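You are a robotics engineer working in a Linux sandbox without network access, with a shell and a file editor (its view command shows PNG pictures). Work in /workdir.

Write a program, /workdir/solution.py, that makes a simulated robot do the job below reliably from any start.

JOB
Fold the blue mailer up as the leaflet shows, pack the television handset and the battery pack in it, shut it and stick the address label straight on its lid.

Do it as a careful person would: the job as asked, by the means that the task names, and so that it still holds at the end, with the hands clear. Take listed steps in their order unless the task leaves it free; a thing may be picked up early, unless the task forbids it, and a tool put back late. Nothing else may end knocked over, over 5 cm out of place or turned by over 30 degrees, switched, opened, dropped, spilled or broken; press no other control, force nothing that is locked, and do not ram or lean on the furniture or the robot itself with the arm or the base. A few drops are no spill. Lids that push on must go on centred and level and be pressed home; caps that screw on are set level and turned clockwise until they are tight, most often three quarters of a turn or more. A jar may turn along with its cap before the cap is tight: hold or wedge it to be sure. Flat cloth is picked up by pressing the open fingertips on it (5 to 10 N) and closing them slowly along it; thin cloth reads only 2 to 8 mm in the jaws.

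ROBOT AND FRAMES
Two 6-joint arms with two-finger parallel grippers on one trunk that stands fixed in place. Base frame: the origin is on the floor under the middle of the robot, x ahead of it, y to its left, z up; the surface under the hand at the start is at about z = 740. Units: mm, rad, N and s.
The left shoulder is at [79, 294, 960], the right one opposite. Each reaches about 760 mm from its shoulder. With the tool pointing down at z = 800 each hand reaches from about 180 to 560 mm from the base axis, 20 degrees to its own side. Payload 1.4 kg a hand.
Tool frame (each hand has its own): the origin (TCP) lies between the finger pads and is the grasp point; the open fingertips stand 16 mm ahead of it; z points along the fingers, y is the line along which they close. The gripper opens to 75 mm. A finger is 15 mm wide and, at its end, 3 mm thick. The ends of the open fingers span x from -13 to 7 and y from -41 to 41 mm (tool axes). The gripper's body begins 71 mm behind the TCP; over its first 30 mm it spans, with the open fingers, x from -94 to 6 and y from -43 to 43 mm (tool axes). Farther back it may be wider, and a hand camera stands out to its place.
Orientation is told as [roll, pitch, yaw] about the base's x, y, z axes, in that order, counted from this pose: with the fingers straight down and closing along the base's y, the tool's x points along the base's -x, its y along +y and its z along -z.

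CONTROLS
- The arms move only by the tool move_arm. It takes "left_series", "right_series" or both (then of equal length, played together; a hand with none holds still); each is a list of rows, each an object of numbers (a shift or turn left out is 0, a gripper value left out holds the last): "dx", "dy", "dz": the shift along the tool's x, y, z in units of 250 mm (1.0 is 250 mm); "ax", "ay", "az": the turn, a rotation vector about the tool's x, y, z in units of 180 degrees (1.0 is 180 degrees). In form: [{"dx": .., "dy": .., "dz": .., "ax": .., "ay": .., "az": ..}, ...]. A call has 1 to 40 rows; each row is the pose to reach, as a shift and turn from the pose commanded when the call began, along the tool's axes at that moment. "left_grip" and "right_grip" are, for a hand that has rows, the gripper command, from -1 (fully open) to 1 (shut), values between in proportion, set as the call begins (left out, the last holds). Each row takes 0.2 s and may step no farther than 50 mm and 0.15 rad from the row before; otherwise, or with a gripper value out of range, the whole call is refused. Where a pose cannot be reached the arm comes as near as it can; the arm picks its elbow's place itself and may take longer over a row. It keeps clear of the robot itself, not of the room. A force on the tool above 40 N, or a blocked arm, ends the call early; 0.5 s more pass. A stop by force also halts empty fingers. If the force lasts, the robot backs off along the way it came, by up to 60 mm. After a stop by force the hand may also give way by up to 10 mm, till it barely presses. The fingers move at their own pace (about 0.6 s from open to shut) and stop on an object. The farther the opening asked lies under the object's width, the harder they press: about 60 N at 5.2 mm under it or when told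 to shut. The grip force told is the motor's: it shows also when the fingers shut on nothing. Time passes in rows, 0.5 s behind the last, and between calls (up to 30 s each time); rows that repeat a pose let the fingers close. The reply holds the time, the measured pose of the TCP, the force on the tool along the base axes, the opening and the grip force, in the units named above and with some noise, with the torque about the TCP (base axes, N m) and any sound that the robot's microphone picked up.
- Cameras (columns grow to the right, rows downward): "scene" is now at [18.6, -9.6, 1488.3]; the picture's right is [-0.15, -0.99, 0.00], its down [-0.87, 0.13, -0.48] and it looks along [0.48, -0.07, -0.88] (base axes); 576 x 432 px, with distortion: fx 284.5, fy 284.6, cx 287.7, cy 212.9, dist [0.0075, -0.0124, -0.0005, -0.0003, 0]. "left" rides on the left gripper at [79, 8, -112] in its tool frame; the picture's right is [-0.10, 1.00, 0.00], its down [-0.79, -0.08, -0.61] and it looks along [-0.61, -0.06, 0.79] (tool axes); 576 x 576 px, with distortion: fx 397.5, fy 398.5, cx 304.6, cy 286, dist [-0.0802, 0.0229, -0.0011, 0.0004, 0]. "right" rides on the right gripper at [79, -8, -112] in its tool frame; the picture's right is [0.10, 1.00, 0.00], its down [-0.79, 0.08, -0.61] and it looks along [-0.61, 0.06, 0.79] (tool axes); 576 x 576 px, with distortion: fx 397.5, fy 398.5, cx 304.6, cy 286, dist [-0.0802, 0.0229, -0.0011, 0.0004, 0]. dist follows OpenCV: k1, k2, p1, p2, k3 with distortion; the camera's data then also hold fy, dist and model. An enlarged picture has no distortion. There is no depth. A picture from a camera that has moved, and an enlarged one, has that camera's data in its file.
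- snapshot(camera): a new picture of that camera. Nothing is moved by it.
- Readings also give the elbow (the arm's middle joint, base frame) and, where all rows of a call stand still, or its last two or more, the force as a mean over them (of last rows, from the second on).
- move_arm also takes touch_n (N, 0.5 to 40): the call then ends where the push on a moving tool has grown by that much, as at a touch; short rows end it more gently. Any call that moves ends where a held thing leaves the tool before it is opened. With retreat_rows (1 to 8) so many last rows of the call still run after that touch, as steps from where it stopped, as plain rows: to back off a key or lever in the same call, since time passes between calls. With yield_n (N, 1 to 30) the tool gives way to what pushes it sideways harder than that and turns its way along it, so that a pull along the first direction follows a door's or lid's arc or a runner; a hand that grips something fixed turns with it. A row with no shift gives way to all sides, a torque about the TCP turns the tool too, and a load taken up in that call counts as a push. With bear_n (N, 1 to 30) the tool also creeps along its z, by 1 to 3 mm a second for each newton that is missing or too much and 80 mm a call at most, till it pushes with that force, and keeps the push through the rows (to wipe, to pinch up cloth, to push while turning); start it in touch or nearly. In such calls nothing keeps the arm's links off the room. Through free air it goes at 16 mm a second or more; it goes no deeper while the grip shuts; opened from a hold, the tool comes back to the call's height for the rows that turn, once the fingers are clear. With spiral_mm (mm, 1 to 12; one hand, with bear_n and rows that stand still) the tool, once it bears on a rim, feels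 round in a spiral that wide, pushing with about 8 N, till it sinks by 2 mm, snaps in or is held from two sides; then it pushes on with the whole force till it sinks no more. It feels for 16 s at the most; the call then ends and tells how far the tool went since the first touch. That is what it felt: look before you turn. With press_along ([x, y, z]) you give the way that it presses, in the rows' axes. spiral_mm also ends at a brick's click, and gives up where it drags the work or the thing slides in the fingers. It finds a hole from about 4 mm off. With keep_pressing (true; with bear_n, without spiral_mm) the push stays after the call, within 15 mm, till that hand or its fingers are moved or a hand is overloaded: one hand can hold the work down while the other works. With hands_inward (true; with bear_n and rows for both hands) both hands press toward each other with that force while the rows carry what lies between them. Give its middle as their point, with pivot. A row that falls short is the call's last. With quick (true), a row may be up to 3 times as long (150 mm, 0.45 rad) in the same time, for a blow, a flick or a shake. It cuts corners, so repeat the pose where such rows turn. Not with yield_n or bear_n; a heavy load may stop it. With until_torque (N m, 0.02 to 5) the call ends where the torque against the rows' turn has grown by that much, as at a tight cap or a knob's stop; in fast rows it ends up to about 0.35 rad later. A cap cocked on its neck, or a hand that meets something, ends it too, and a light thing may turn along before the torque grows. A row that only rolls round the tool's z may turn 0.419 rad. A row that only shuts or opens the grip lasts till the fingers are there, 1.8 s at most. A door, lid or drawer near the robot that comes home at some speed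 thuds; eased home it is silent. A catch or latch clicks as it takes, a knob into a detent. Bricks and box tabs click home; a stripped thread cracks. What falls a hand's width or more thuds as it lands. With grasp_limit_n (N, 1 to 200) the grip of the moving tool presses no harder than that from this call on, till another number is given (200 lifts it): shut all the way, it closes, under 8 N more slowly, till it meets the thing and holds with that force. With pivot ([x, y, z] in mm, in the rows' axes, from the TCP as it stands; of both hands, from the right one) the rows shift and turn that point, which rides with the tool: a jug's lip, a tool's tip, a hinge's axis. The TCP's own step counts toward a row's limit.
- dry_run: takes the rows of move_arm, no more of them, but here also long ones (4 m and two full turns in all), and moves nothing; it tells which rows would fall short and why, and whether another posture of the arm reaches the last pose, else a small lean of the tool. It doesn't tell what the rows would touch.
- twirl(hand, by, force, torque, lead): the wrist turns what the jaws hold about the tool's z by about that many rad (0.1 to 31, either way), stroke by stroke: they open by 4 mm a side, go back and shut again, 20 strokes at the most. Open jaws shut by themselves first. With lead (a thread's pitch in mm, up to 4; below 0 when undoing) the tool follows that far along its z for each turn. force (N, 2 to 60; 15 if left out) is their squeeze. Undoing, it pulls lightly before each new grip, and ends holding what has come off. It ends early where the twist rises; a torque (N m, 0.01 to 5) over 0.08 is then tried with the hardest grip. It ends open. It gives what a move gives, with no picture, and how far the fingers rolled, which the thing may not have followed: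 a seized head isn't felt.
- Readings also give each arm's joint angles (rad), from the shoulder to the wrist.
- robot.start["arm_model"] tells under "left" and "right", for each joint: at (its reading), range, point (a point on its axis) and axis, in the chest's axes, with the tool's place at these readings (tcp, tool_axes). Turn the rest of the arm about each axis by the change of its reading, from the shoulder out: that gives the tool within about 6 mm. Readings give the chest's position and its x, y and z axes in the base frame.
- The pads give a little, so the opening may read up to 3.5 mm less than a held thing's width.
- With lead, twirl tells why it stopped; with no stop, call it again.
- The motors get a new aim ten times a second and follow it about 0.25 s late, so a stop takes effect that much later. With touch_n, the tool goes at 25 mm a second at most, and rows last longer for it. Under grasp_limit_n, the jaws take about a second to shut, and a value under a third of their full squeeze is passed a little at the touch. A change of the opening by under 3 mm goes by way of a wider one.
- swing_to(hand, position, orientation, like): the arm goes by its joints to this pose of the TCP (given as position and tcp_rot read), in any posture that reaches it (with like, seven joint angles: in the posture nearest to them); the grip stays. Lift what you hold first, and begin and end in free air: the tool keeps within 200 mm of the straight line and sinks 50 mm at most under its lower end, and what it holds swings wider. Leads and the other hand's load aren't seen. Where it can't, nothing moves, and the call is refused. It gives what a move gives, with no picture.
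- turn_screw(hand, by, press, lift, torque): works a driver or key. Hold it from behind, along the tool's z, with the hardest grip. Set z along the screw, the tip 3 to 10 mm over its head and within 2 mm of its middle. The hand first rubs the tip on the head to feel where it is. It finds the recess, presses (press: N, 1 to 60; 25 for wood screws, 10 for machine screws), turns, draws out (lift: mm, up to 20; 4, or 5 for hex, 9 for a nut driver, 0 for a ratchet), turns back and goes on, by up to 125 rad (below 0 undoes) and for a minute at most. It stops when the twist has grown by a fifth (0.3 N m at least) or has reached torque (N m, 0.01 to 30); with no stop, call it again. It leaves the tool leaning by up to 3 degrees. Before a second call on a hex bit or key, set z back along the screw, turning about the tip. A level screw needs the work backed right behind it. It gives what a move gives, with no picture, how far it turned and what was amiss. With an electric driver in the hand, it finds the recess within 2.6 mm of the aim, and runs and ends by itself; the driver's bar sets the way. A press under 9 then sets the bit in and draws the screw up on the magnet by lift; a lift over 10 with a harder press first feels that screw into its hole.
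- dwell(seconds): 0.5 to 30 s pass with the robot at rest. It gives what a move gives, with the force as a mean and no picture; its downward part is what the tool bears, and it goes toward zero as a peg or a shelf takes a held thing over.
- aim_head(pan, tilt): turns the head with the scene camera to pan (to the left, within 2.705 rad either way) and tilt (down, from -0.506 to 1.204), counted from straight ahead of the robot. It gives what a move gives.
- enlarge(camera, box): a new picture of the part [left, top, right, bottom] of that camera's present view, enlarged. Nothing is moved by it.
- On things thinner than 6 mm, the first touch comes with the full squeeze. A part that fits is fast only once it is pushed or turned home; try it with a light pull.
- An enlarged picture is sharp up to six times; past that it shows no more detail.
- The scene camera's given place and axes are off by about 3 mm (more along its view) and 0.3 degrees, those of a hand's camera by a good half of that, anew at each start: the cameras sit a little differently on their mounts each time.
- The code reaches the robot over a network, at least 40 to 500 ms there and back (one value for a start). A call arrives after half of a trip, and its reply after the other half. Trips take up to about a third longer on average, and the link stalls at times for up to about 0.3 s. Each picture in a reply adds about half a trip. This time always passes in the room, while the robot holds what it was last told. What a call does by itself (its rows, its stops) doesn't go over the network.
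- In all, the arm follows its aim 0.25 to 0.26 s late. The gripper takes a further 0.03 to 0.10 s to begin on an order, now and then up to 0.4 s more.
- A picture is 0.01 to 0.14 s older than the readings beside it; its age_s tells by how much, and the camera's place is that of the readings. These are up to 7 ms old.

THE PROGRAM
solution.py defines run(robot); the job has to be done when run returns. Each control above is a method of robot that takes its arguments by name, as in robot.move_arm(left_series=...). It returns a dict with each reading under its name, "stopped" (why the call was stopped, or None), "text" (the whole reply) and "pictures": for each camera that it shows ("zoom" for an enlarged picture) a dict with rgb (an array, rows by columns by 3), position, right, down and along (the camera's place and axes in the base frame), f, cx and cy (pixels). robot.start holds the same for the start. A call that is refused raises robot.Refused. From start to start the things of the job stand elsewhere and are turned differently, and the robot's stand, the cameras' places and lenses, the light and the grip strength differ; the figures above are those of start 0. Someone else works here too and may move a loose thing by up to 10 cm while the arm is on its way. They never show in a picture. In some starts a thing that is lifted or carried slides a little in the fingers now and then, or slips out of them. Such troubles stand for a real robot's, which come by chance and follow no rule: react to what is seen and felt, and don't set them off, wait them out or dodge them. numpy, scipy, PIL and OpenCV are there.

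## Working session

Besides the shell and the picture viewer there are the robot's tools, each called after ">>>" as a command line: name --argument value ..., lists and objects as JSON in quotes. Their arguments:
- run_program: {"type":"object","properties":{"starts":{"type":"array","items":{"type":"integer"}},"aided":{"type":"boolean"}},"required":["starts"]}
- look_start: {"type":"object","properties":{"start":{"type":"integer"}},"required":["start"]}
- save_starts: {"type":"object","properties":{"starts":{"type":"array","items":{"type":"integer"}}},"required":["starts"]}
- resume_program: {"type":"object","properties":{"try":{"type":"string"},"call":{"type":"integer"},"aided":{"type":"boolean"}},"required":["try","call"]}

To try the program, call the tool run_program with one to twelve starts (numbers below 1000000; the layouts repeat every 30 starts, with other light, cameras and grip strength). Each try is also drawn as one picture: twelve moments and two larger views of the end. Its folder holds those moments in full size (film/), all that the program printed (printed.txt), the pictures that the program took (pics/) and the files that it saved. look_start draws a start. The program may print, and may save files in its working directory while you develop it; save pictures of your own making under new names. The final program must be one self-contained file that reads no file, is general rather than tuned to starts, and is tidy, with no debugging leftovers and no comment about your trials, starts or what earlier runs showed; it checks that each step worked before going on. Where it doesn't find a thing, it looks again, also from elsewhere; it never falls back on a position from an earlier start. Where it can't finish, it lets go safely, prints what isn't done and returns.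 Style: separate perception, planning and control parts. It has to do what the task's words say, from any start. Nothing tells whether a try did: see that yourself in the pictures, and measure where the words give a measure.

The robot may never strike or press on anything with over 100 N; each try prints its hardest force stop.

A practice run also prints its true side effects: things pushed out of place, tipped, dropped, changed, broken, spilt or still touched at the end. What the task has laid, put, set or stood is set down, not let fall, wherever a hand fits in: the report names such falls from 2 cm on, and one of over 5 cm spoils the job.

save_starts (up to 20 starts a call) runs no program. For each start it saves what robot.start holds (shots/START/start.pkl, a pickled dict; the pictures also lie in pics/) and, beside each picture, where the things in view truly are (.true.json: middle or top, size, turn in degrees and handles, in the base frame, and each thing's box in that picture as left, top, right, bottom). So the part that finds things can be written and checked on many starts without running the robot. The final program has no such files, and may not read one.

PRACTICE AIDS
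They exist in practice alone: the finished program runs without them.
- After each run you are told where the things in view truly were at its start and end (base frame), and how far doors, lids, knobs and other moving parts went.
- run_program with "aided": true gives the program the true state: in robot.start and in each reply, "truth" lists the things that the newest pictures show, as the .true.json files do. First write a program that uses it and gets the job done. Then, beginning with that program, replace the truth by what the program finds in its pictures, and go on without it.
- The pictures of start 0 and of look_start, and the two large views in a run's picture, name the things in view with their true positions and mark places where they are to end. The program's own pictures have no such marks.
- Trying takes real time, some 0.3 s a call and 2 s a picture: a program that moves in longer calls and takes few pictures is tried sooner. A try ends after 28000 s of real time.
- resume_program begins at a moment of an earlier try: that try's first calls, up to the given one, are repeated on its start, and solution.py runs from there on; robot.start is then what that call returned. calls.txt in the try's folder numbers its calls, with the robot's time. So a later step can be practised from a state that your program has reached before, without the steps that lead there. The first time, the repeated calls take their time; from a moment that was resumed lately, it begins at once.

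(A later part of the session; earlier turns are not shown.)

```bash
cd /workdir; cat src/d_control.py src/e_job.py
```

```text
# ======================================================================================
# Control: the two hands
# ======================================================================================

STIFFNESS = vec(80, 80, 80, 10, 10, 10) * 1000      # of the joints, N mm / rad
FRICTION = vec(350, 1050, 950, 70, 70, 70)          # of the joints, N mm
MOST_BEND = vec(142, 0.43)                          # mm, rad: beyond it an arm counts as blocked
MOST_ROWS = 40

TRUNK = vec(153, 851)                               # front and top of the trunk's plate
HULL = np.array([(87, 0, -122, 32), (0, 0, 0, 26), (0, 0, -40, 45), (-44, 0, -110, 50),
                 (-44, 0, -166, 50)] + [(x, y, -80, 29) for x in (-81, -5) for y in (-50, 50)])

Row = namedtuple("Row", "tcp axes goal drift way")


def apart(a, b):
    """Distance and angle (rad) between two poses."""
    return np.linalg.norm(a.tcp - b.tcp), np.linalg.norm(rotvec(a.axes.T @ b.axes))


def blend(a, b, share):
    """A row part of the way from one row to the next."""
    twist = rotvec(a.axes.T @ b.axes)
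    return b._replace(tcp=a.tcp + (b.tcp - a.tcp) * share, axes=a.axes @ rotation(twist * share))


def trunk_gap(tcp, axes):
    """The room between the trunk and balls that enclose the hand."""
    out = (tcp + HULL[:, :3] @ axes.T)[:, ::2] - TRUNK
    return (np.linalg.norm(out.clip(0), axis=1) + out.max(1).clip(None, 0) - HULL[:, 3]).min()


class Hand:
    """One arm: what it reads, how far off that reading is, and what it was last told."""

    def __init__(self, side, start):
        self.side, self.name = side, HAND_NAME[side]
        self.arm = Arm(start["arm_model"][self.name], vec(*start["chest position"]))
        self.offset = np.zeros(6)
        self.sag = np.zeros(6)
        self.astray = False
        self.read(start)
        self.resync()

    def read(self, reply):
        self.read_tcp = vec(*reply[self.name + "_position"])
        self.read_axes = (Rotation.from_euler("xyz", reply[self.name + "_tcp_rot"]).as_matrix()
                          @ TOOL_DOWN)
        joints = vec(*reply[self.name + "_joint angles"])[Arm.MOVING]
        self.joints = self.arm.solve(self.read_tcp, self.read_axes, joints)[0]
        self.force = vec(*reply[self.name + "_wrist_force"])
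        self.gap = reply[self.name + "_finger_gap"]

    def pose(self):
        return self.arm.pose(self.joints + self.offset)

    def point(self, at=TIP):
        tcp, axes = self.pose()
        return tcp + axes @ at

    @property
    def way(self):
        return self.told.way

    def push(self):
        """The force that the fingers exert, judged by how far the joints are deflected."""
        command = self.arm.solve(self.told.tcp, self.told.axes, self.joints)[0]
        torque = STIFFNESS * (command - self.joints - self.sag) - FRICTION * self.told.drift
        levers = self.arm.jacobian(self.joints + self.offset, self.way.at)[:3].T
        return np.linalg.lstsq(levers / FRICTION[:, None], torque / FRICTION, rcond=None)[0]

    def slack(self, way):
        """How many degrees the joints are from their limits at a way; below zero out of reach."""
        joints, start = self.arm.home, Way(*self.arm.pose(self.arm.home), at=np.zeros(3))
        for share in (0.3, 0.6, 1):
            stage = start.toward(way, share)
            joints, error = self.arm.solve(stage.tcp, stage.axes, joints)
        joints = joints - self.offset
        room = np.degrees(np.minimum(joints - self.arm.low, self.arm.high - joints).min())
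        return min(room - error, trunk_gap(way.tcp, way.axes))

    def resync(self):
        """After a stop the arm's aim is where it stands."""
        way = Way(self.point(), self.pose()[1])
        self.told = Row(self.read_tcp, self.read_axes, self.joints, np.zeros(6), way)

    def fall_short(self, rows, short):
        """A call ended between two rows: the arm's aim is known only roughly."""
        share = np.clip(1 - short / max(apart(*rows)[0], 0.1), 0, 1)
        self.told, self.astray = blend(*rows, share), True

    def recalibrate(self, offset):
        self.offset = offset
        tcp, axes = self.arm.pose(self.told.goal + offset)
        self.told = self.told._replace(way=Way(tcp + axes @ TIP, axes))

    def learn_sag(self):
        self.sag = np.clip(self.sag + 0.6 * (self.told.goal - self.joints), -0.03, 0.03)

    def plan(self, ways):
        """Commands that make the soft joints follow the ways and push as they say."""
        goal, drift, rows = self.told.goal, self.told.drift, []
        low, high = self.arm.low + 0.02, self.arm.high - 0.02
        for way in ways:
            true, error = self.arm.solve(way.tcp, way.axes, goal + self.offset)
            if error > 6:
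                raise Setback(f"the {self.name} hand does not reach {way.point.round()}")
            drift = np.clip(drift + (true - self.offset - goal) / 0.004, -1, 1)
            goal = true - self.offset
            jacobian = self.arm.jacobian(true, way.at)
            bend = jacobian[:3].T @ way.force / STIFFNESS
            strain = np.linalg.norm((jacobian @ bend).reshape(2, 3), axis=1) / MOST_BEND
            command = goal + self.sag + bend / max(*strain, 1) + FRICTION * drift / STIFFNESS
            rows.append(Row(*self.arm.pose(np.clip(command, low, high)), goal, drift, way))
        return rows

    def series(self, rows):
        tcp, axes = self.told.tcp, self.told.axes
        steps = [np.r_[axes.T @ (row.tcp - tcp) / 250, rotvec(axes.T @ row.axes) / np.pi]
                 for row in rows]
        return [dict(zip(("dx", "dy", "dz", "ax", "ay", "az"), step.tolist())) for step in steps]


class Body:
    """Moves both hands along ways given in the base frame."""

    def __init__(self, robot):
        self.robot = robot
        self.hands = {side: Hand(side, robot.start) for side in SIDES}
        self.clicks = 0

    def call(self, name, **arguments):
        reply = getattr(self.robot, name)(**arguments)
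        if "left_position" in reply:
            for hand in self.hands.values():
                hand.read(reply)
        self.clicks += "".join(re.findall(r"heard:.*", reply["text"])).count("click")
        trace(self, name, reply)  # DEV
        return reply

    def wait(self, seconds):
        self.call("dwell", seconds=seconds)

    def go(self, ways, gaps=None, step=30.0, free=False, **options):
        """Play the ways of one or both hands together; `free` says that they end in free air."""
        gaps = gaps or {}
        ways = {**{side: [self.hands[side].way] for side in gaps}, **ways}
        rows = self._rows(self._interpolated(ways, step))
        check_rows(self, rows)  # DEV
        grips = {HAND_NAME[side] + "_grip": 1 - 2 * gap / OPEN for side, gap in gaps.items()}
        most = MOST_ROWS
        most = DEV.pop("chunk", most)  # DEV
        for first in range(0, len(next(iter(rows.values()))), most):
            part = {side: rows[side][first:first + most] for side in rows}
            series = {HAND_NAME[s] + "_series": self.hands[s].series(part[s]) for s in part}
            before = {side: self.hands[side].told for side in part}
            for side in part:
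                self.hands[side].told = part[side][-1]
            reply = self.call("move_arm", **series, **grips, **options)
            if reply["stopped"]:
                for hand in self.hands.values():
                    hand.resync()
                raise (Slip if "left the tool" in reply["stopped"] else Setback)(reply["stopped"])
            short = re.search(r"out of reach.*?\(row (\d+):.*?short by ([\d.]+) mm", reply["text"])
            if short:
                index = int(short[1]) - 1
                for side in part:
                    self.hands[side].fall_short(([before[side]] + part[side])[index:index + 2],
                                                float(short[2]))
                if first + index < len(rows[side]) - 3:
                    raise Setback("a hand could not follow its way")
        if free:
            for side in rows:
                self.settle(self.hands[side])

    def insist(self, ways, gaps=None, **options):
        """Go on to the ends of the ways even if card that lay between the fingers gives way."""
        for _ in range(4):
            try:
                return self.go(ways, gaps, **options)
            except Slip:
                ways = {side: track[-1:] for side, track in ways.items()}

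    def settle(self, hand):
        """In free air: restore the arm's aim if a row fell short, else learn how it sags."""
        if hand.astray:
            angles = Rotation.from_matrix(hand.told.axes @ TOOL_DOWN).as_euler("xyz")
            try:
                self.call("swing_to", hand=hand.name, position=hand.told.tcp.tolist(),
                          orientation=angles.tolist(), like=np.insert(hand.joints, 2, 0).tolist())
            except self.robot.Refused as refusal:
                raise Setback(f"the {hand.name} hand does not reach its place") from refusal
            hand.astray = False
        else:
            hand.learn_sag()

    def _interpolated(self, ways, step):
        legs = max(map(len, ways.values()))
        tracks = {side: [self.hands[side].way] + track + track[-1:] * (legs - len(track))
                  for side, track in ways.items()}
        fine = {side: [] for side in ways}
        for leg in range(legs):
            pairs = {side: track[leg:leg + 2] for side, track in tracks.items()}
            count = 1
            for a, b in pairs.values():
                shift, angle = apart(a, b)
                count = max(count, b.rows if b is not a else 1, shift / step, angle / 0.12,
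                            np.linalg.norm(a.force - b.force) / 5)
            count = int(np.ceil(count))
            for side, (a, b) in pairs.items():
                fine[side] += [a.toward(b, (i + 1) / count) for i in range(count)]
        return fine

    def _rows(self, ways):
        plans = {side: self.hands[side].plan(track) for side, track in ways.items()}
        rows = {side: [self.hands[side].told] for side in plans}
        for targets in zip(*plans.values()):
            strides = [apart(rows[side][-1], row) for side, row in zip(plans, targets)]
            count = int(np.ceil(max(max(shift / 48, angle / 0.145, 1) for shift, angle in strides)))
            for side, row in zip(plans, targets):
                last = rows[side][-1]
                rows[side] += [blend(last, row, (i + 1) / count) for i in range(count)]
        return {side: track[1:] + track[-1:] for side, track in rows.items()}


class Eyes:
    """Takes pictures, with the cameras' poses corrected."""

    def __init__(self, body):
        self.body = body
        pictures = body.robot.start["pictures"]
        self.calibration = Calibration(body.hands, pictures)
        self.overview = Picture(pictures["scene"])

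    def scene(self, points=None):
        """The head's view, enlarged to the given points."""
        if points is None:
            data = self.body.call("snapshot", camera="scene")["pictures"]["scene"]
            self.overview = Picture(data)
        else:
            pixels, size = self.overview.project(points), self.overview.size
            low = np.clip(pixels.min(0) - 10, 0, size - 40)
            high = np.clip(pixels.max(0) + 10, low + 40, size)
            box = np.r_[low, high].round().astype(int).tolist()
            data = self.body.call("enlarge", camera="scene", box=box)["pictures"]["zoom"]
        return self.calibration.picture(Calibration.SCENE, data)

    def hand(self, side):
        name = HAND_NAME[side]
        return self.calibration.picture(side, self.body.call("snapshot", camera=name)["pictures"][name])


# ======================================================================================
# The job
# ======================================================================================

class Job:
    def __init__(self, robot):
        self.body = Body(robot)
        self.hands = self.body.hands
        self.go = self.body.go
        self.eyes = Eyes(self.body)
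        self.mailer = None

    # ---- moves that all steps share ----

    @staticmethod
    def parking(side):
        return Way(vec(250, -330 * side, 985), TOOL_DOWN)

    def park(self, sides=SIDES, gaps=None):
        self.go({side: [self.parking(side)] for side in sides}, gaps, step=45, free=True)

    def withdraw(self):
        """Take both hands to where their cameras see the whole mailer."""
        self.go({side: [watching(self.mailer, side)] for side in SIDES}, step=45, free=True)

    def overhead(self, side, way, height=110.0):
        """A way above another one, drawn in toward the shoulder to stay within reach."""
        rise = max(TABLE + height - way.point[2], 0)
        inward = unit((self.parking(side).point - way.point) * (1, 1, 0))
        return way.moved(UP * rise + inward * max(rise - 60, 0) * 0.6)

    def reach(self, ways, gaps=None):
        """Bring hands from above to ways that lie in free air."""
        tracks = {side: [self.overhead(side, way), self.overhead(side, way, 75), way]
                  for side, way in ways.items()}
        self.go(tracks, gaps, step=45, free=True)

    def bear(self, ways, force=None):
        """Set the fingers down softly from just above their ways and press."""
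        self.go({side: [way.moved(UP * 3, rows=2), way.moved(force=-UP * 2, rows=4),
                        way.moved(force=-UP * 4, rows=2), way.moved(force=-UP * force) if force else way]
                 for side, way in ways.items()})

    def lift_off(self, sides, height=50.0):
        """Take the load off the fingers where they stand, and raise them."""
        tracks = {}
        for side in sides:
            way = self.hands[side].way
            way = replace(way, point=self.hands[side].point(way.at))
            tracks[side] = [way.moved(force=UP * way.force[2] / 2), way.moved(UP * 4, rows=2),
                            way.moved(UP * height)]
        self.go(tracks)

    def crease(self, side):
        """Hold a fold, easing the push as the crease gives."""
        way = self.hands[side].way
        self.go({side: [way.moved(force=0.84 * way.force, rows=30)]})
        self.body.wait(6)

    def pry(self, side, name, edge, axes, holder, top):
        """Raise a flat panel by friction on its edge, and keep the finger behind it."""
        inward = self.mailer.place.axes @ np.cross(PANELS[name].axis, UP)
        ways = [replace(prying(self.mailer, name, edge, slope, axes), rows=2)
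                for slope in (0, 0, *between(0, top, 6))]
        outside = ways[0].moved(-9 * inward - UP)
        holder = holder.moved(force=-20 * UP)
        self.reach({side: outside.moved(UP * 14), -side: holder.moved(UP * 14)},
                   dict.fromkeys(SIDES, 0))
        self.bear({-side: holder})
        for _ in range(4):
            self.bear({side: outside}, 4)
            self.go({side: [ways[0].moved(force=ways[0].force - 4 * UP, rows=9)],
                     -side: [resisting(holder, ways[0])]})
            DEV["chunk"] = DEV.get("pry chunk", 40)  # DEV
            self.go({side: ways, -side: [resisting(holder, way) for way in ways]})
            if self.hands[side].push() @ inward > 1.0:
                return
            self.go({side: [ways[-1].moved(-20 * inward), outside.moved(20 * UP)], -side: [holder]})
        raise Setback("an edge of the card keeps slipping off the finger")

    # ---- finding the blank and calibrating the hands ----

    def find_blank(self):
        """The flat blank's place and the picture that shows it."""
        coarse = match_blank(self.eyes.scene())
        if coarse is None:
            raise Setback("the flat blank is not in view")
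        picture = self.eyes.scene(coarse.world(RIM_POINTS))
        place = fit_blank(picture, coarse)
        if place is None:
            raise Setback("the blank's outline does not fit")
        self.mailer = Mailer(place, dict.fromkeys(PANELS, 0.0))
        DEV["place"] = place  # DEV
        return picture

    def calibrate(self, stations):
        pictures, place = [], self.mailer.place
        for ways in stations:
            self.go({side: [way] for side, way in ways.items()}, step=45, free=True)
            pictures += [(side, self.eyes.hand(side)) for side in ways]
        self.park()
        pictures.append((Calibration.SCENE, self.eyes.scene(place.world(RIM_POINTS))))
        after = fit_blank(pictures[-1][1], place)
        if after is None or after.distance(place) > 3 or abs(after.yaw - place.yaw) > 1:
            raise Setback("the blank was moved during the calibration")
        calibration = self.eyes.calibration
        counts = calibration.learn(after, pictures)
        self.mailer.place = Place(*calibration.places[-1])
        if min(counts[side] for side in SIDES) < 2:
            raise Setback("a hand's camera did not see enough of the blank")
```

```bash
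cd /workdir; cat src/f_walls.py src/g_pack.py
```

```text
    # ---- sliding the blank ----

    def slide(self, path, points):
        """Press both hands on the card and take it through the places of a path."""
        tracks = {}
        for side, point in points.items():
            spots = [place.world(point) for place in path]
            drags = [3 * step / max(np.linalg.norm(step), 20) for step in np.diff(spots, axis=0)]
            tracks[side] = [Way(spot, dragging(side, spot), drag - 10 * UP)
                            for spot, drag in zip(spots, [np.zeros(3)] + drags)]
        self.reach({side: track[0].moved(UP * 14) for side, track in tracks.items()},
                   dict.fromkeys(SIDES, 0))
        self.bear({side: track[0] for side, track in tracks.items()}, 10)
        self.go({side: track[1:] for side, track in tracks.items()}, step=18)
        for _ in range(4):
            lags = {side: (track[-1].point - self.hands[side].point()) * (1, 1, 0)
                    for side, track in tracks.items()}
            if max(map(np.linalg.norm, lags.values())) < 5:
                break
            self.go({side: [self.hands[side].way.moved(lag, self.hands[side].way.force, 2)]
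                     for side, lag in lags.items()})
        self.lift_off(SIDES)

    def square_up(self, goal, hindrance):
        """Slide and turn the flat blank to the place where it is folded."""
        for _ in range(8):
            place = self.mailer.place
            if place.distance(goal) < 12 and abs(wrap(place.yaw - goal.yaw)) < 4:
                return
            path = route(place, goal, *hindrance)
            beyond = [abs(p.yaw - place.yaw) > 52 for p in path] + [True]
            path = path[:beyond.index(True)]
            self.slide(path, drag_points(path))
            self.park()
            self.find_blank()
        raise Setback("the blank does not follow the hands")

    # ---- the back wall ----

    def open_wing(self):
        holder = self.mailer.way((-70, 170, CARD), tool(-V, 22, unit(V + U)))
        self.pry(RIGHT, ("wing", RIGHT), (138.5, 177), turn(V, -4) @ tool(-V, 6, V), holder, 54)
        self.go({RIGHT: [self.hands[RIGHT].way.moved(self.mailer.place.axes @ vec(34, 0, -15))]}, step=12)
        self.mailer.angles["wing", RIGHT] = rest_after(54)
        self.lift_off(SIDES)

    def grip_wing(self, holder):
        """Hold the base down with the left hand and take the right wing in the other."""
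        mailer, gap = self.mailer, 42
        grip = on_wing(mailer, mailer.angles["back"], mailer.angles["lid"], 0)
        if mailer.angles["back"] < 15:
            lower = TIP - vec(0, gap / 2 + 3, 0)
            ways = [replace(grip, point=mailer.place.world(point), at=lower)
                    for point in ((160, 155, 45), (156, 178, 12), (152, 178, 3), (118, 178, 3))]
        else:
            ways = [grip.moved(-back * grip.axes @ UP) for back in (48, 0)]
        self.reach({LEFT: holder.moved(UP * 14), RIGHT: ways[0]}, {RIGHT: gap, LEFT: 0})
        self.bear({LEFT: holder}, 16)
        self.go({RIGHT: ways[1:]}, step=10)
        self.go({RIGHT: [grip.moved(rows=5)]}, {RIGHT: 0})

    def release_wing(self, wall, lid):
        """Let the creases spring back to about the given angles, and draw the fingers off."""
        free = on_wing(self.mailer, wall, lid, 0)
        self.go({RIGHT: [free]}, step=15)
        self.go({}, {RIGHT: 30})
        self.go({RIGHT: [free.moved(-50 * free.axes @ UP)]})
        self.lift_off(SIDES)

    def raise_lid(self):
        """Fold the back wall far enough for the lid to stay off the table."""
        mailer = self.mailer
        self.grip_wing(mailer.way((15, -22, CARD), tool(-U, 14, heading(30))))
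        self.go({RIGHT: [on_wing(mailer, wall, min(80 - wall, 0))
                        for wall in between(mailer.angles["back"], 96)]}, step=15)
        self.body.wait(3)
        self.go({RIGHT: [on_wing(mailer, 75, 0, 0.5)]}, step=15)
        self.release_wing(49, -2)

    def fold_back_wall(self):
        """Take the wall over by the lid's wing; the lid stays upright and so bends back."""
        mailer = self.mailer
        rest, lid = mailer.angles["back"], mailer.angles["lid"]
        self.grip_wing(mailer.way((15, -32, CARD), tool(-U, 22, heading(50))))
        self.go({LEFT: [self.hands[LEFT].way.moved(force=mailer.place.axes @ V * 3 - UP * 18)],
                 RIGHT: [on_wing(mailer, wall, np.interp(wall, (80, WALL_STOP), (lid, -62)))
                        for wall in between(rest, WALL_STOP)]}, step=15)
        self.crease(RIGHT)
        self.go({RIGHT: [on_wing(mailer, 112, -48, 0.4)]}, step=15)
        self.release_wing(86, -33)

    def shift_to(self, goal):
        """Slide the blank, whose side walls still lie flat, a short way."""
        place = self.mailer.place
        goal = replace(goal, yaw=place.yaw + wrap(goal.yaw - place.yaw))
        self.slide([place, goal], {side: vec(128 * side, -12, CARD) for side in SIDES})

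    # ---- the front wall and the ears ----

    def prop_front_wall(self):
        """Tip the blank up by its lid and let its front edge down on the left fingers."""
        mailer = self.mailer
        prop = mailer.way((FRONT_EDGE[0] + 9, FRONT_EDGE[1] + 10, 2), at_front_wall(0))
        self.reach({RIGHT: tipping(mailer, -10), LEFT: prop.moved(mailer.place.axes @ vec(0, -26, 12))},
                   dict.fromkeys(SIDES, 0))
        self.go({RIGHT: [tipping(mailer, angle) for angle in between(-10, 25, 4)]})
        DEV.get("hook", lambda *_: 0)("tipped")  # DEV
        self.go({LEFT: [prop.moved(UP * 5, rows=5), prop.moved(force=-3 * UP, rows=4)]})
        self.go({RIGHT: [tipping(mailer, angle) for angle in between(25, -8, 5)]})
        DEV.get("hook", lambda *_: 0)("let down")  # DEV
        mailer.place = replace(mailer.place, x=mailer.place.x + 4)

    def fold_front_wall(self):
        mailer, ahead = self.mailer, self.mailer.place.axes @ V
        first = max(mailer.angles["front"], 16)
        flat = mailer.angles["front"] < 12
        if flat:
            self.prop_front_wall()
        else:
            self.reach({LEFT: behind_front_wall(mailer, first, 0).moved(-14 * ahead)}, {LEFT: 0})
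        holder = mailer.way((10, 8, CARD), tool(heading(-14), 27, -U), -20 * UP)
        self.reach({RIGHT: holder.moved(UP * 30)}, {RIGHT: 0})
        left = self.hands[LEFT].way
        self.go({RIGHT: [holder.moved(UP * 14), holder.moved(UP * 4, -UP * 2, 5), replace(holder, rows=8)],
                 LEFT: [left, left, left.moved(force=flat * (4 * ahead - 3 * UP))]})
        DEV.get("hook", lambda *_: 0)("propped")  # DEV
        ways = [behind_front_wall(mailer, angle) for angle in (first, *between(first, WALL_STOP, 6))]
        ways[0].rows = 6
        self.go({LEFT: ways, RIGHT: [resisting(holder, way) for way in ways]}, step=15)
        DEV.get("hook", lambda *_: 0)("over")  # DEV
        self.crease(LEFT)
        self.go({LEFT: [behind_front_wall(mailer, *way) for way in ((112, 0.4), (80, 0), (60, 0))]},
                step=15)
        self.lift_off(SIDES, 70)

    def fold_ears(self, side, walls):
        mailer = self.mailer
        holder = mailer.way((-140 * side, -12, CARD), tool(-side * U - 0.4 * V, 22, side * U))
        self.reach({-side: holder.moved(UP * 14), side: watching(mailer, side)}, dict.fromkeys(SIDES, 0))
        self.bear({-side: holder}, 14)
        for wall in walls:
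            rest = mailer.angles[wall + " ear", side]
            self.twist_ear(side, wall, self.nudge_back_ear(side) if wall == "back" and rest < 28 else rest)
        self.lift_off([-side], 70)
        self.withdraw()

    def nudge_back_ear(self, side):
        """Push a back ear out from under the wing; tell the angle at which it will rest."""
        mailer, top = self.mailer, 92
        rest, outward = mailer.angles["back ear", side], mailer.place.axes @ U * side
        start = behind_ear(mailer, side, rest, 0, 13)
        self.reach({side: start.moved(40 * outward)})
        self.go({side: [start] + [behind_ear(mailer, side, a) for a in between(rest, top)]}, step=12)
        self.go({side: [self.hands[side].way.moved(force=self.hands[side].way.force, rows=4),
                        behind_ear(mailer, side, 60, 0), behind_ear(mailer, side, 40, 0).moved(35 * outward)]})
        self.lift_off([side], 70)
        return rest_after(top) - 4

    def twist_ear(self, side, wall, rest):
        """Take an ear in the fingers and turn it far enough for it to rest square to its wall."""
        mailer, first = self.mailer, max(rest, 14)
        grip = on_ear(mailer, wall, side, first)
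        astride = replace(grip, point=on_ear(mailer, wall, side, rest).point)
        self.reach({side: astride.moved(-48 * astride.axes @ UP)}, {side: 34})
        self.go({side: [astride]}, step=15)
        self.go({side: [grip.moved(rows=5)]}, {side: 0}, grasp_limit_n=25)
        self.go({side: [on_ear(mailer, wall, side, angle) for angle in between(first, 150)]})
        self.body.wait(10)
        self.go({side: [on_ear(mailer, wall, side, angle) for angle in between(150, 90)]})
        self.go({}, {side: 18}, grasp_limit_n=200)
        self.lift_off([side], 55)

    # ---- the side walls ----

    def roll_side_wall(self, side):
        mailer, holder = self.mailer, holding(self.mailer, -side)
        inner, edge, upright = ("inner", side), vec(side * 224.5, 0), at_side_wall(side, 4, -4)
        u, _, w = np.abs(folded(mailer.angles, inner, (*edge, 0)))
        creased = mailer.angles["outer", side] > 35 and mailer.angles["top", side] + mailer.angles[inner] > 50
        strokes = (STRADDLE, *TUCK) if creased else (WEDGE, LIFT, *TUCK)
        if w < 13:
            self.pry(side, inner, edge, upright, holder, 54)
        else:
            first = rolling(mailer, side, strokes[0])[0].moved()
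            if u > 185 and not creased:
                first = mailer.way((side * (u + 12), 0, np.clip(w - 12, 4, 50)), upright)
            self.reach({side: first, -side: holder.moved(UP * 14)}, {side: strokes[0][0], -side: 0})
            self.bear({-side: holder})
        for stroke in strokes:
            DEV["chunk"] = DEV.get("roll chunk", 40)  # DEV
            self.body.insist({side: rolling(mailer, side, stroke)}, {side: stroke[0]}, step=10)
            if stroke is WEDGE and u > 185 and self.hands[side].push() @ mailer.place.axes @ U * side > -0.8:
                raise Setback("a side wall slipped off the finger")
        locked = self.lock_tabs(side)
        self.lift_off([side], 100)
        self.lift_off([-side], 80)
        if not locked:
            raise Setback("a side wall's tabs did not click home")

    def lock_tabs(self, side):
        """Pinch the wall and stroke it downward till both of its tabs have clicked."""
        mailer, move, clicks = self.mailer, self.body.insist, self.body.clicks
        for grip in (15, 15, 21):
            move({side: [pinching(mailer, side, 24, 2, 3)]}, {side: 10.5})
            move({side: [pinching(mailer, side, 24, 4, 6)]}, {side: 0}, grasp_limit_n=grip)
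            rolled = self.hands[side].gap > 2.5 * CARD
            if rolled:
                move({side: [pinching(mailer, side, height, grip - 1) for height in (20, 12, 5)]})
                move({side: [pinching(mailer, side, 7, 0, 3)]})
            move({}, {side: 22}, grasp_limit_n=200)
            if self.body.clicks >= clicks + 2 or not rolled:
                break
        return self.body.clicks >= clicks + 2

    # ---- packing ----

    def choose_grasp(self, place, across, pitches):
        hand = self.hands[LEFT]
        return next((grasp for grasp in grasps(place, across, pitches)
                     if hand.slack(on_thing(place.origin, grasp)) > 6), None)

    def take(self, thing, place, across, pitches):
        """Go down to a thing, looking on the way, and grip it; tell its place and the grasp."""
        heights = [115, 42]
        for _ in range(6):
            grasp = self.choose_grasp(place, across, pitches)
            if grasp is None:
                raise Setback(f"the {thing.name} is out of reach")
            way = on_thing(place.origin, grasp)
            if not heights:
                break
            self.go({LEFT: [self.overhead(LEFT, way, heights[0])]}, {LEFT: OPEN}, step=45, free=True)
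            seen = self.locate(thing, place)
            heights = heights[1:] if seen.distance(place) < 30 else [115, 42]
            place = seen
        else:
            raise Setback(f"the {thing.name} does not lie still")
        self.go({LEFT: [way.moved(UP * 24), way.moved(rows=3)]})
        self.go({LEFT: [way.moved(rows=5)]}, {LEFT: 0}, grasp_limit_n=40)
        if abs(self.hands[LEFT].gap + 1.5 - grasp.width) > 4.5:
            self.let_go(OPEN)
            raise Setback(f"the fingers missed the {thing.name}")
        return place, grasp

    def let_go(self, gap):
        way = self.hands[LEFT].way
        self.go({LEFT: [way.moved(rows=3)]}, {LEFT: min(gap, OPEN)}, grasp_limit_n=200)
        self.go({LEFT: [way.moved(-85 * way.axes @ UP)]})

    def pack(self, thing, place):
        """The handset goes along the back wall and the battery pack in front of it."""
        mailer = self.mailer
        across, pitch, camera, first, last, roll = PACKING[thing]
        place, grasp = self.take(thing, place, across, (pitch,))
        points = [place.world(UP * 25), mailer.place.world((-150, first, 78)),
                  mailer.place.world((0, first, 78))]
        if mailer.place.local(place.origin)[1] > 30:
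            points.insert(1, mailer.place.world((-230, 0, 45)))
        ways = carrying(points, grasp, (mailer.place.yaw + camera) % 360)
        lean = turn(mailer.place.axes @ U, roll)
        above = replace(ways[-1], axes=lean @ ways[-1].axes)
        floor = UP * (CARD + thing.width / 2 * sin(roll) - 78)
        ahead = mailer.place.axes @ V * (last - first)
        self.go({LEFT: ways + [above.moved(rows=3)]}, step=35)
        self.go({LEFT: [above.moved(floor + UP * 5), above.moved(floor + UP * 4 + ahead, rows=3),
                        above.moved(floor + ahead, -3 * UP, 3)]}, step=15)
        self.let_go(grasp.width + 9)

    # ---- the lid ----

    def hold_tray(self, side):
        holder = on_wall_top(self.mailer, side)
        self.reach({side: holder.moved(UP * 14)}, {side: 0})
        self.bear({side: holder})

    def grip_tray(self, side, goal):
        """Take the tray by a side wall, slide it to a place and keep hold of it."""
        mailer, place = self.mailer, self.mailer.place
        self.reach({side: on_side_wall(mailer, side, 80)}, {side: 44})
        self.go({side: [on_side_wall(mailer, side)]}, step=15)
        self.go({side: [on_side_wall(mailer, side).moved(rows=5)]}, {side: 0}, grasp_limit_n=40)
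        if not 4 < self.hands[side].gap < 12:
            raise Setback("the fingers missed the tray's wall")
        start = vec(place.x, place.y, place.yaw)
        change = vec(goal.x - place.x, goal.y - place.y, wrap(goal.yaw - place.yaw))
        self.go({side: [on_side_wall(Mailer(Place(*start + change * share), {}), side).moved(force=-2 * UP)
                        for share in (0, 0.25, 0.5, 0.75, 1)]}, step=20)
        mailer.place = goal
        DEV["place"] = goal  # DEV

    def release_tray(self, side):
        self.go({side: [self.hands[side].way.moved(rows=3)]}, {side: 26}, grasp_limit_n=200)
        self.lift_off([side], 55)

    def fold_flap(self):
        mailer, rest = self.mailer, self.mailer.angles["flap"]
        grip = on_flap(mailer, rest, 0)
        self.go({RIGHT: [grip.moved(-70 * grip.axes @ UP)]}, {RIGHT: 36}, step=45, free=True)
        self.go({RIGHT: [grip]}, step=15)
        self.go({RIGHT: [grip.moved(rows=5)]}, {RIGHT: 0}, grasp_limit_n=25)
        self.go({RIGHT: [on_flap(mailer, angle) for angle in between(rest, FLAP_FOLD)]})
        self.body.wait(10)
        self.go({RIGHT: [on_flap(mailer, 90, 0.7), on_flap(mailer, 66, 0)]})
        self.go({}, {RIGHT: 18}, grasp_limit_n=200)
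        free = self.hands[RIGHT].way
        self.go({RIGHT: [free.moved(-70 * free.axes @ UP)]}, free=True)

    def fold_wing(self, side):
        """Push a wing over with one finger and press it flat on the lid between both."""
        mailer, rest, gap = self.mailer, self.mailer.angles["wing", side], 42
        outward = mailer.place.axes @ U * side
        ways = [behind_wing(mailer, side, angle, gap) for angle in (rest, *between(rest, 126, 10))]
        self.reach({side: ways[0].moved(25 * outward)}, {side: gap})
        DEV["chunk"] = DEV.get("wing chunk", 40)  # DEV
        self.go({side: [ways[0].moved(rows=2), ways[0].moved(force=ways[0].force, rows=4)]
                 + [replace(way, rows=2) for way in ways[1:]]})
        flat = round_wing(mailer, side)
        self.body.insist({side: [flat.moved(rows=4), flat.moved(rows=6)]}, {side: 0}, grasp_limit_n=9)
        self.go({side: [flat.moved(-20 * flat.axes @ UP, rows=4), flat.moved(-75 * flat.axes @ UP)]},
                {side: gap}, grasp_limit_n=200)

    def shut_lid(self):
        """The left hand brings the lid over; the right holds the tray, then tucks the flap in."""
        mailer, spot = self.mailer, (-45, 168)
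        slope, rest = mailer.angles["back"] + mailer.angles["lid"], mailer.angles["flap"]
        start = on_lid(mailer, slope, spot, 0, 30)
        self.go({LEFT: [start.moved(mailer.place.axes @ U * -70)]}, {LEFT: 0}, step=45, free=True)
        self.go({LEFT: [start] + [on_lid(mailer, a, spot) for a in between(slope, 140)]}, step=15)
        DEV.get("hook", lambda *_: 0)("over")  # DEV
        before = at_flap(mailer, 140, rest, 36, 0, 22)
        self.lift_off([RIGHT], 20)
        self.go({RIGHT: [before.moved(mailer.place.axes @ vec(90, -10, 0)), before]}, step=45, free=True)
        self.go({RIGHT: [at_flap(mailer, 140, angle, 36) for angle in between(rest, 112)]}, step=8)
        DEV.get("hook", lambda *_: 0)("pushed")  # DEV
        tucks = ((146, 114, 34), (152, 113, 29), (157, 106, 24))
        self.go({LEFT: [on_lid(mailer, a, spot) for a, _, _ in tucks],
                 RIGHT: [at_flap(mailer, *tuck) for tuck in tucks]}, step=4)
        DEV.get("hook", lambda *_: 0)("tucked")  # DEV
        self.go({LEFT: [on_lid(mailer, 164, spot)],
                 RIGHT: [self.hands[RIGHT].way.moved(mailer.place.axes @ vec(0, -30, 8))]}, step=8)
        self.go({LEFT: [on_lid(mailer, 172, spot, 1.5), on_lid(mailer, 180, spot, 3)]}, step=4)
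        DEV.get("hook", lambda *_: 0)("shut")  # DEV
        self.body.wait(5)
        self.lift_off([LEFT])
```

```bash
cd /workdir; cat dev/dev.py dev/aided.py dev/r8.py dev/h.py dev/build.py dev/oracle.py; cat /tmp/t12.py; cat /tmp/t8.py
```

```text
# ---- development helpers (never part of the final file) ----
import os, pickle, time
np.set_printoptions(precision=1, suppress=True, linewidth=200)
TRUTHNAME = {'front': 'front wall', 'back': 'back wall', 'lid': 'lid', 'flap': 'tuck flap'}
SHORT = {'front': 'F', 'back': 'B', 'lid': 'L', 'flap': 'T'}
for s_, w_ in ((1, 'right'), (-1, 'left')):
    for k_, t_, a_ in (('front ear', 'front ear', 'fe'), ('back ear', 'back ear', 'be'), ('wing', 'lid wing', 'w'), ('outer', 'outer wall', 'o'), ('top', 'wall top', 't'), ('inner', 'inner wall', 'i')):
        TRUTHNAME[k_, s_] = w_ + ' ' + t_; SHORT[k_, s_] = w_[0].upper() + a_
DEV = {'n': 0, 'truth': {}, 'file': None, 'place': None, 'tag': '', 'echo': False}
def log(*a):
    line = ' '.join(str(x) for x in a)
    if DEV['echo']: print(line); return
    if DEV['file'] is None: DEV['file'] = open('log.txt', 'w')
    DEV['file'].write(line + '\n'); DEV['file'].flush()
def take_truth(reply):
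    for t in reply.get('truth') or []: DEV['truth'][t['name']] = dict(t, n=DEV['n'])
def true_angles():
    return {k: DEV['truth'].get('blue mailer ' + n, {'now': 0.0})['now'] for k, n in TRUTHNAME.items()}
def true_place(name='blue mailer'):
    t = DEV['truth'][name]; return Place(t['centre'][0], t['centre'][1], t['yaw'])
def angle_text(A): return ' '.join(f'{SHORT[k]}={a:.0f}' + '?' * (DEV['truth'].get('blue mailer ' + TRUTHNAME[k], {}).get('n', 0) < DEV['n'] - DEV.get('age', 0)) for k, a in A.items() if abs(a) > 1.5)
def truth_text():
    if 'blue mailer' not in DEV['truth']: return ''
    p = true_place(); return f"box({p.x:.0f},{p.y:.0f},{p.yaw:.0f},t{DEV['truth']['blue mailer'].get('tilt')}) " + angle_text(true_angles())
def trace(body, name, reply):
    import sys
    DEV['n'] += 1; take_truth(reply)
    f = sys._getframe(2); names = []
    while f and len(names) < 2:
        if f.f_code.co_name not in ('go', 'call', 'wait', '<lambda>', '<listcomp>', '<dictcomp>', 'move'): names.append(f.f_code.co_name)
        f = f.f_back
    o = f"[{DEV['n']}] {'<'.join(names)}"
    if 'left_position' in reply:
        P = DEV['place'] or Place(0, 0, 0); o += f" t={reply['t']:.0f}"
        for h in body.hands.values():
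            if np.linalg.norm(h.read_tcp - getattr(h, 'logged', 0)) > 1.5 or abs(h.gap - getattr(h, 'lgap', 0)) > 1.5:
                o += f" |{h.name[0]}{P.local(h.point()).round().astype(int)} P{(h.push() @ P.axes).round(1)} g{h.gap:.0f}"+(f" plan{P.local(h.way.point+h.way.axes@(TIP-h.way.at)).round().astype(int)}{(h.way.force@P.axes).round().astype(int)}" if DEV.get('plan') else ''); h.logged = h.read_tcp; h.lgap = h.gap
        for line in reply['text'].split('\n'):
            if line and not line.startswith(('t:', 'left_', 'right_', 'chest', 'head', 'left joints', 'right joints', 'stops so far')): o += '\n      > ' + line[:200]
    quiet = DEV.get('quiet') and any(q in names[0] for q in DEV['quiet']) and '>' not in o
    if reply.get('truth') and not quiet:
        now = truth_text().split(); o += ' ' + ' '.join(x for x in now if x not in DEV.get('last', ()) and x[-1] != '?'); DEV['last'] = [x.rstrip('?') for x in now]
    if type(body.robot).__name__ == 'Sim': o += '   ' + body.robot.contacts()
    if not quiet: log(o.rstrip())
def guarded(f):
    def run(robot):
        import traceback
        t0 = time.time(); take_truth(robot.start)
        try: f(robot)
        except Exception as e: log(traceback.format_exc()); print('EXC', repr(e)[:150])
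        log('real time', round(time.time() - t0))
    return run
def enc(x, memo):
    t = type(x)
    if t.__name__ in ('Thing',): return ('@thing', x.name)
    if isinstance(x, tuple) and hasattr(x, '_fields'): return ('@nt', t.__name__, [enc(v, memo) for v in x])
    if t in (list, tuple): return t(enc(v, memo) for v in x)
    if t is dict: return ('@dict', [(enc(k, memo), enc(v, memo)) for k, v in x.items()])
    if globals().get(t.__name__) is t and hasattr(x, '__dict__'):
        if id(x) in memo: return ('@ref', id(x))
        memo[id(x)] = 1
        return ('@obj', t.__name__, id(x), {k: enc(v, memo) for k, v in vars(x).items() if k not in ('robot', 'go') and not (t.__name__ == 'Picture' and k in ('rgb', 'blue', 'green', 'light'))})
    return x
def dec(x, memo):
    if type(x) is tuple and x and isinstance(x[0], str):
        if x[0] == '@thing': return [t for t in (HANDSET, BATTERY, LABEL, FEEDER) if t.name == x[1]][0]
        if x[0] == '@nt': return globals()[x[1]](*[dec(v, memo) for v in x[2]])
        if x[0] == '@dict': return {dec(k, memo): dec(v, memo) for k, v in x[1]}
        if x[0] == '@ref': return memo[x[1]]
        if x[0] == '@obj':
            o = memo[x[2]] = object.__new__(globals()[x[1]]); o.__dict__.update({k: dec(v, memo) for k, v in x[3].items()}); return o
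    if type(x) in (list, tuple): return type(x)(dec(v, memo) for v in x)
    return x
def checkpoint(job, name):
    if type(job.body.robot).__name__ == 'Sim': return
    job.body.wait(0.5)
    pickle.dump((enc(job, {}), DEV['n'], DEV['truth']), open(f'ck_{name}.pkl', 'wb')); log(f"=== checkpoint {name} at call {DEV['n']}"); print('ck', name, DEV['n'])
def restore(robot, run, name):
    import glob
    x, DEV['n'], DEV['truth'] = pickle.load(open(glob.glob(f'/workdir/runs/{run}*/ck_{name}.pkl')[0], 'rb'))
    job = dec(x, {}); job.body.robot = robot; job.body.clicks = 0; job.go = job.body.go; DEV['place'] = job.mailer.place; take_truth(robot.start)
    for h in job.hands.values():
        before = h.read_tcp; h.read(robot.start); log('restored', h.name, h.read_tcp - before)
    return job
BALLS=np.array([[93, 1, -121, 8], [89, 0, -35, 6], [-20, -16, -60, 17], [24, -106, -93, -6], [-44, -3, -216, 43], [-152, -44, -94, -6], [-114, 85, -103, -10], [-148, -5, -29, -31], [-118, -8, -197, 25], [-118, 0, -165, 32], [-80, -30, -28, 2], [18, 6, -155, 19], [-56, -27, -180, 14], [-173, -79, -72, -14], [-96, 16, -75, 8], [-32, 5, -176, 31], [-54, -4, -30, 10], [-88, -47, -76, 4]],float); BLINK=[5, 5, 5, 5, 5, 5, 5, 5, 4, 4, 5, 2, 4, 2, 5, 5, 5, 5]
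def link_frames(arm,q):
    total,shift,out=np.eye(3),np.zeros(3),[]
    for point,axis,angle in zip(arm.points,arm.axes,q-arm.home):
        step=rotation(axis*angle); shift=shift+total@(point-step@point); total=total@step
        M=np.eye(4); M[:3,:3]=total; M[:3,3]=shift; out.append(M)
    return np.array(out)
def balls(arm,q,cache={}):
    key=arm.points[0,1]>0
    if key not in cache:
        T=np.eye(4); T[:3,3],T[:3,:3]=arm.pose(np.zeros(6)); cache[key]=np.linalg.inv(link_frames(arm,np.zeros(6)))@T
    M=(link_frames(arm,q)@cache[key])[BLINK]; return np.einsum('kij,kj->ki',M[:,:3,:3],BALLS[:,:3])+M[:,:3,3]
def arms_gap(a,b):
    D=np.linalg.norm(a[:,None]-b[None],axis=2)-BALLS[:,3][:,None]-BALLS[:,3][None]; i,j=np.unravel_index(D.argmin(),D.shape)
    return D.min(),f'{BLINK[i]}{BALLS[i,:3].astype(int).tolist()}>{BLINK[j]}{BALLS[j,:3].astype(int).tolist()}'.replace(' ','')
def check_rows(body,rows):
    worst={}; q={s:h.arm.solve(h.told.tcp,h.told.axes,h.told.goal)[0] for s,h in body.hands.items()}
    for i in range(0,len(next(iter(rows.values())))):
        for s in rows:
            r=rows[s][i]; h=body.hands[s]; q[s]=h.arm.solve(r.tcp,r.axes,q[s])[0]
            for k,x in((h.name+' trunk',trunk_gap(r.tcp,r.axes)+8),(h.name+' joint',np.degrees(np.minimum(q[s]-h.arm.low,h.arm.high-q[s]).min())*4)):
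                if x<worst.get(k,(8,))[0]: worst[k]=(round(x),i)
        x,w=arms_gap(*(balls(body.hands[s].arm,q[s]) for s in(LEFT,RIGHT)))
        if x<worst.get('arms',(8,))[0]: worst['arms']=(round(x),i,w)
    if worst: log('   NEAR',worst)
def aided_look(self, camera='scene'):
    if type(self.body.robot).__name__ == 'Sim':
        self.body.call('snapshot', camera=camera); self.mailer = Mailer(true_place(), true_angles()); DEV['place'] = self.mailer.place
    else: shot(self)
Job.look = aided_look
def shot(j,tag='',cams=()):
    p=j.mailer.place; n0=DEV['n']; j.eyes.scene(p.world([(u,v,w) for u in(-140,140) for v in(60,200) for w in(40,170)])); j.eyes.scene(p.world([(u,v,w) for u in(-240,240) for v in(-120,230) for w in(0,150)]))
    for s in cams: j.eyes.hand(s)
    t=true_place(); b=j.bias; j.mailer=Mailer(Place(t.x+b[0],t.y+b[1],t.yaw+b[2]),true_angles()); DEV['place']=j.mailer.place; DEV['age']=DEV['n']-n0; log('##',tag,truth_text()); DEV['age']=0
def watch(j,tag,ck=True):
    j.go({s:[watching(j.mailer,s)] for s in SIDES},step=45,free=True); shot(j,tag,SIDES)
    DEV.setdefault('data',[]).append((tag,DEV['n'],deepcopy(DEV['truth']))); pickle.dump(DEV['data'],open('data.pkl','wb'))
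    if ck: checkpoint(j,tag)
    return j.mailer.angles
from copy import deepcopy
def aided_locate(self, thing, near=None):
    if type(self.body.robot).__name__ == 'Sim': self.body.call('snapshot', camera='left'); return true_place(thing.name)
    self.eyes.hand(LEFT) if near else self.eyes.scene()
    t=true_place(thing.name); b=self.bias; return Place(t.x+b[0],t.y+b[1],t.yaw+b[2])
Job.locate = aided_locate
@guarded
def run(robot):
    DEV['quiet']=('scene','hand','park','checkpoint','bear','watch','calibrate','reach','twist','lift_off'); DEV['plan']=1
    j=restore(robot,'068','ears'); m=j.mailer; side=LEFT; DEV['roll chunk']=4
    j.roll_side_wall(LEFT)
    watch(j,'walls'); j.park(); shot(j); j.eyes.scene()
import glob
open('/tmp/all.py','w').write(''.join(open(f).read() for f in sorted(glob.glob('/workdir/src/*.py'))))
for f_ in ['/tmp/all.py','/workdir/dev/dev.py','/workdir/dev/sim.py','/workdir/dev/aided.py']: exec(compile(open(f_).read(),f_,'exec'))
from PIL import Image,ImageDraw
DEV['echo']=True
ITEMS=[('television handset',(136,42,18),Place(380,380,30),.11,(30,30,30)),('battery pack',(60,45,16),Place(520,360,10),.08,(230,200,30))]
def film(sim,calls=None,n=12,eye=(-250,-420,330),at=(0,20,50),cols=4,size=(380,300),f=560,out='/workdir/pics/s.png',place=None,times=None):
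    F=[x for x in sim.frames if calls is None or calls[0]<=x[1]<=calls[1]]; P=place or sim.place()[0]; ims=[]
    for i in (np.linspace(0,len(F)-1,n).round().astype(int) if times is None else [np.argmin([abs(x[0]-t) for x in F]) for t in times]):
        im=Image.fromarray(sim.draw(P.world(eye),P.world(at),size,f,F[i][2])); ImageDraw.Draw(im).text((3,3),f'[{F[i][1]}] {F[i][0]:.1f}',fill=(200,0,0),font_size=14); ims.append(np.array(im))
    while len(ims)%cols: ims.append(ims[0]*0)
    Image.fromarray(np.vstack([np.hstack(ims[k:k+cols]) for k in range(0,len(ims),cols)])).save(out)
class Eyes:
    def __init__(s,body): pass
def keep(sim,j,name):
    pickle.dump((sim.save(),{s:(tuple(h.told[:4]),vars(h.told.way),h.sag) for s,h in j.hands.items()}),open(f'/tmp/state_{name}.pkl','wb'))
def back(sim,j,name):
    st,H=pickle.load(open(f'/tmp/state_{name}.pkl','rb')); sim.load(st); r=sim.reply()
    for s,h in j.hands.items(): h.read(r); h.told=Row(*H[s][0],Way(**H[s][1])); h.sag=H[s][2]
    j.look()
exec(open('/workdir/dev/clear.py').read())
DEV['quiet']=('park','aided_look','reach','bear')
class Kin(Sim):
    """no physics: the arms stand where they are told, less the push"""
    def run(s,T,path):
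        for h in s.arms:
            if path and h in path: s.qc[h]=path[h][-1]
            s.d.qpos[s.jq[h]]=s.qc[h] if not hasattr(s,'job') else s.goal.get(h,s.qc[h])
        mujoco.mj_kinematics(s.m,s.d)
def kin(place,angles,items=()):
    sim=Kin(place,items); j=Job(sim); sim.job=j; sim.goal={}; rows0=j.body._rows
    def rows(ways):
        r=rows0(ways)
        for s in r: sim.goal[HAND_NAME[s]]=r[s][-1].goal
        return r
    j.body._rows=rows; j.park(gaps={1:0,-1:0}); sim.set_angles(angles); j.look(); return sim,j
Kin.__name__='Sim'
def scan(tag,angles,f,places):
    """plan a step without physics at several places; print the worst margins"""
    global log
    old=log; out=[]
    for P in places:
        near={}
        def log(*a):
            if str(a[0]).strip()=='NEAR':
                for k,v in a[1].items():
                    if v[0]<near.get(k,(99,))[0]: near[k]=v
        try: sim,j=kin(Place(*P),angles); f(j); r=''
        except Setback as e: r=str(e)[4:]
        out.append(f"{P}: {r} "+' '.join(f'{k}={v[0]}'+(' '+v[2] if len(v)>2 else '') for k,v in near.items()))
    log=old; print(tag,' | '.join(out))
"""python3 dev/build.py [extra dev files...] -> solution.py ; 'final' strips development lines"""
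import sys,glob,re
src=''.join(open(f).read() for f in sorted(glob.glob('/workdir/src/*.py')))
if sys.argv[1:]==['final']:
    src=''.join(l for l in src.splitlines(True) if not l.rstrip().endswith('# DEV'))
else:
    src+=open('/workdir/dev/dev.py').read()+''.join('\n'+open(f).read() for f in sys.argv[1:])
compile(src,'solution.py','exec'); open('/workdir/solution.py','w').write(src); print(len(src.splitlines()),'lines')
ORA=[]
def oracle(j,side,way,other,d,span=(-42,96),step=6.):
    """margin (mm) by which `way` may be moved along d before the robot refuses"""
    hs,hb=j.hands[side],j.hands[-side]; xs=np.arange(*span,step)
    wa=[hs.way.toward(way.moved(d*xs[0]),t) for t in(.3,.6)]+[way.moved(d*x,way.force) for x in xs]
    wb=[hb.way.toward(other,t) for t in(.3,.6)]+[other]
    ra=None
    while ra is None and len(wa)>4:
        try: ra=hs.plan(wa)
        except Setback: wa=wa[:-3]
    try: rb=hb.plan(wb)
    except Setback: return -99,'reach'
    if ra is None: return -99,'reach'
    rb+=rb[-1:]*(len(ra)-3)
    text=j.body.robot.dry_run(**{hs.name+'_series':hs.series(ra),hb.name+'_series':hb.series(rb)})['text']
    Q=lambda h,rs:np.array([h.arm.solve(r.tcp,r.axes,r.goal)[0] for r in rs])
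    ORA.append((side,Q(hs,ra),Q(hb,rb[2:3])[0],text)); pickle.dump(ORA,open('ora.pkl','wb'))
    m=re.findall(r'(left|right) hand would fall short: row ([\d, ]+)\(row (\d+): ([^;]*); short by ([\d.]+) mm',text)
    if not m: return round(xs[len(ra)-3]),'free'
    rows=[int(x) for x in m[0][1].replace(',',' ').split()]; first=len(ra)
    if first not in rows: return round(xs[len(ra)-3]),'free*'
    while first-1 in rows: first-=1
    return (round(xs[first-3]-step/2) if first>2 else -99),m[0][0][0]+m[0][3][-9:]
__name__='x'
exec(open('/tmp/t8.py').read())
import itertools
DEV['quiet']+=('grip_tray','release'); sim.rec=True
side=int(sys.argv[1]); verbose=len(sys.argv)>2
back(sim,j,'packed'); j.grip_tray(-side,LID_PLACES[side]); j.look(); keep(sim,j,f'w{side}'); base=j.mailer
if verbose:
    DEV['wing chunk']=4; n0=sim.n; j.fold_wing(side); j.body.wait(1); film(sim,(n0+1,sim.n),18,cols=6,size=(300,250),f=520,eye=(side*60,330,330),at=(side*80,90,100))
else:
  old=log; log=lambda *a:0
  for e in [(0,0,0),(4,0,0),(-4,0,0),(0,5,0),(0,-5,0),(0,0,6),(0,0,-6),(4,0,6),(-4,0,-6),(4,0,-6),(-4,0,6)]:
    back(sim,j,f'w{side}'); m=j.mailer; p=m.place.world((e[0]*side,e[1],0)); m.place=Place(p[0],p[1],m.place.yaw); m.angles['lid']+=e[2]
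    try: j.fold_wing(side)
    except Setback as x: print(x)
    j.body.wait(1); a=sim.angles(); print(e,*[round(a[k]) for k in(('wing',side),'lid','back')],end=' | ')
exec(open('/workdir/dev/h.py').read())
DEV['quiet']+=('lift_off','withdraw','hold','aided'); DEV['plan']=0
A={'back':84,'front':84,'lid':-39,('wing',RIGHT):24}
for s in SIDES: A['back ear',s]=A['front ear',s]=89; A['outer',s]=90; A['top',s]=90; A['inner',s]=90
PL=Place(415,70,-86)
items=[('television handset',(136,42,18),Place(370,390,20),.11,(30,30,30)),('battery pack',(60,45,16),Place(500,360,100),.08,(230,200,30))]
sim=Sim(PL,items); j=Job(sim); j.park(gaps={1:0,-1:0}); sim.set_angles(A)
for s in SIDES:
    for k in('outer','top','inner'): i=sim.keys.index((k,s)); sim.hl[i]*=30
j.body.wait(1); j.look(); j.withdraw(); sim.rec=True
def it(): print([(t['name'][:3],j.mailer.place.local(vec(*t['centre'])).round(),round(t['yaw']-j.mailer.place.yaw),t['tilt']) for t in sim.reply()['truth'][-2:]])
import sys
if __name__=='__main__':
  for th in (HANDSET,BATTERY): j.pack(th,j.locate(th)); j.look(); it()
  j.withdraw(); j.look(); keep(sim,j,'packed'); n0=sim.n
  j.grip_tray(LEFT,LID_PLACES[RIGHT]); j.fold_flap(); j.look(); j.fold_wing(RIGHT); j.release_tray(LEFT); j.withdraw(); j.look()
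  j.grip_tray(RIGHT,LID_PLACES[LEFT]); j.fold_wing(LEFT); j.release_tray(RIGHT); j.withdraw(); j.look(); keep(sim,j,'lid'); print(truth_text()); n1=sim.n
  j.hold_tray(RIGHT); j.shut_lid(); j.look(); print(truth_text()); film(sim,(n0,sim.n),24,cols=6,size=(300,250),f=400,eye=(330,-330,300),at=(0,30,80))
```

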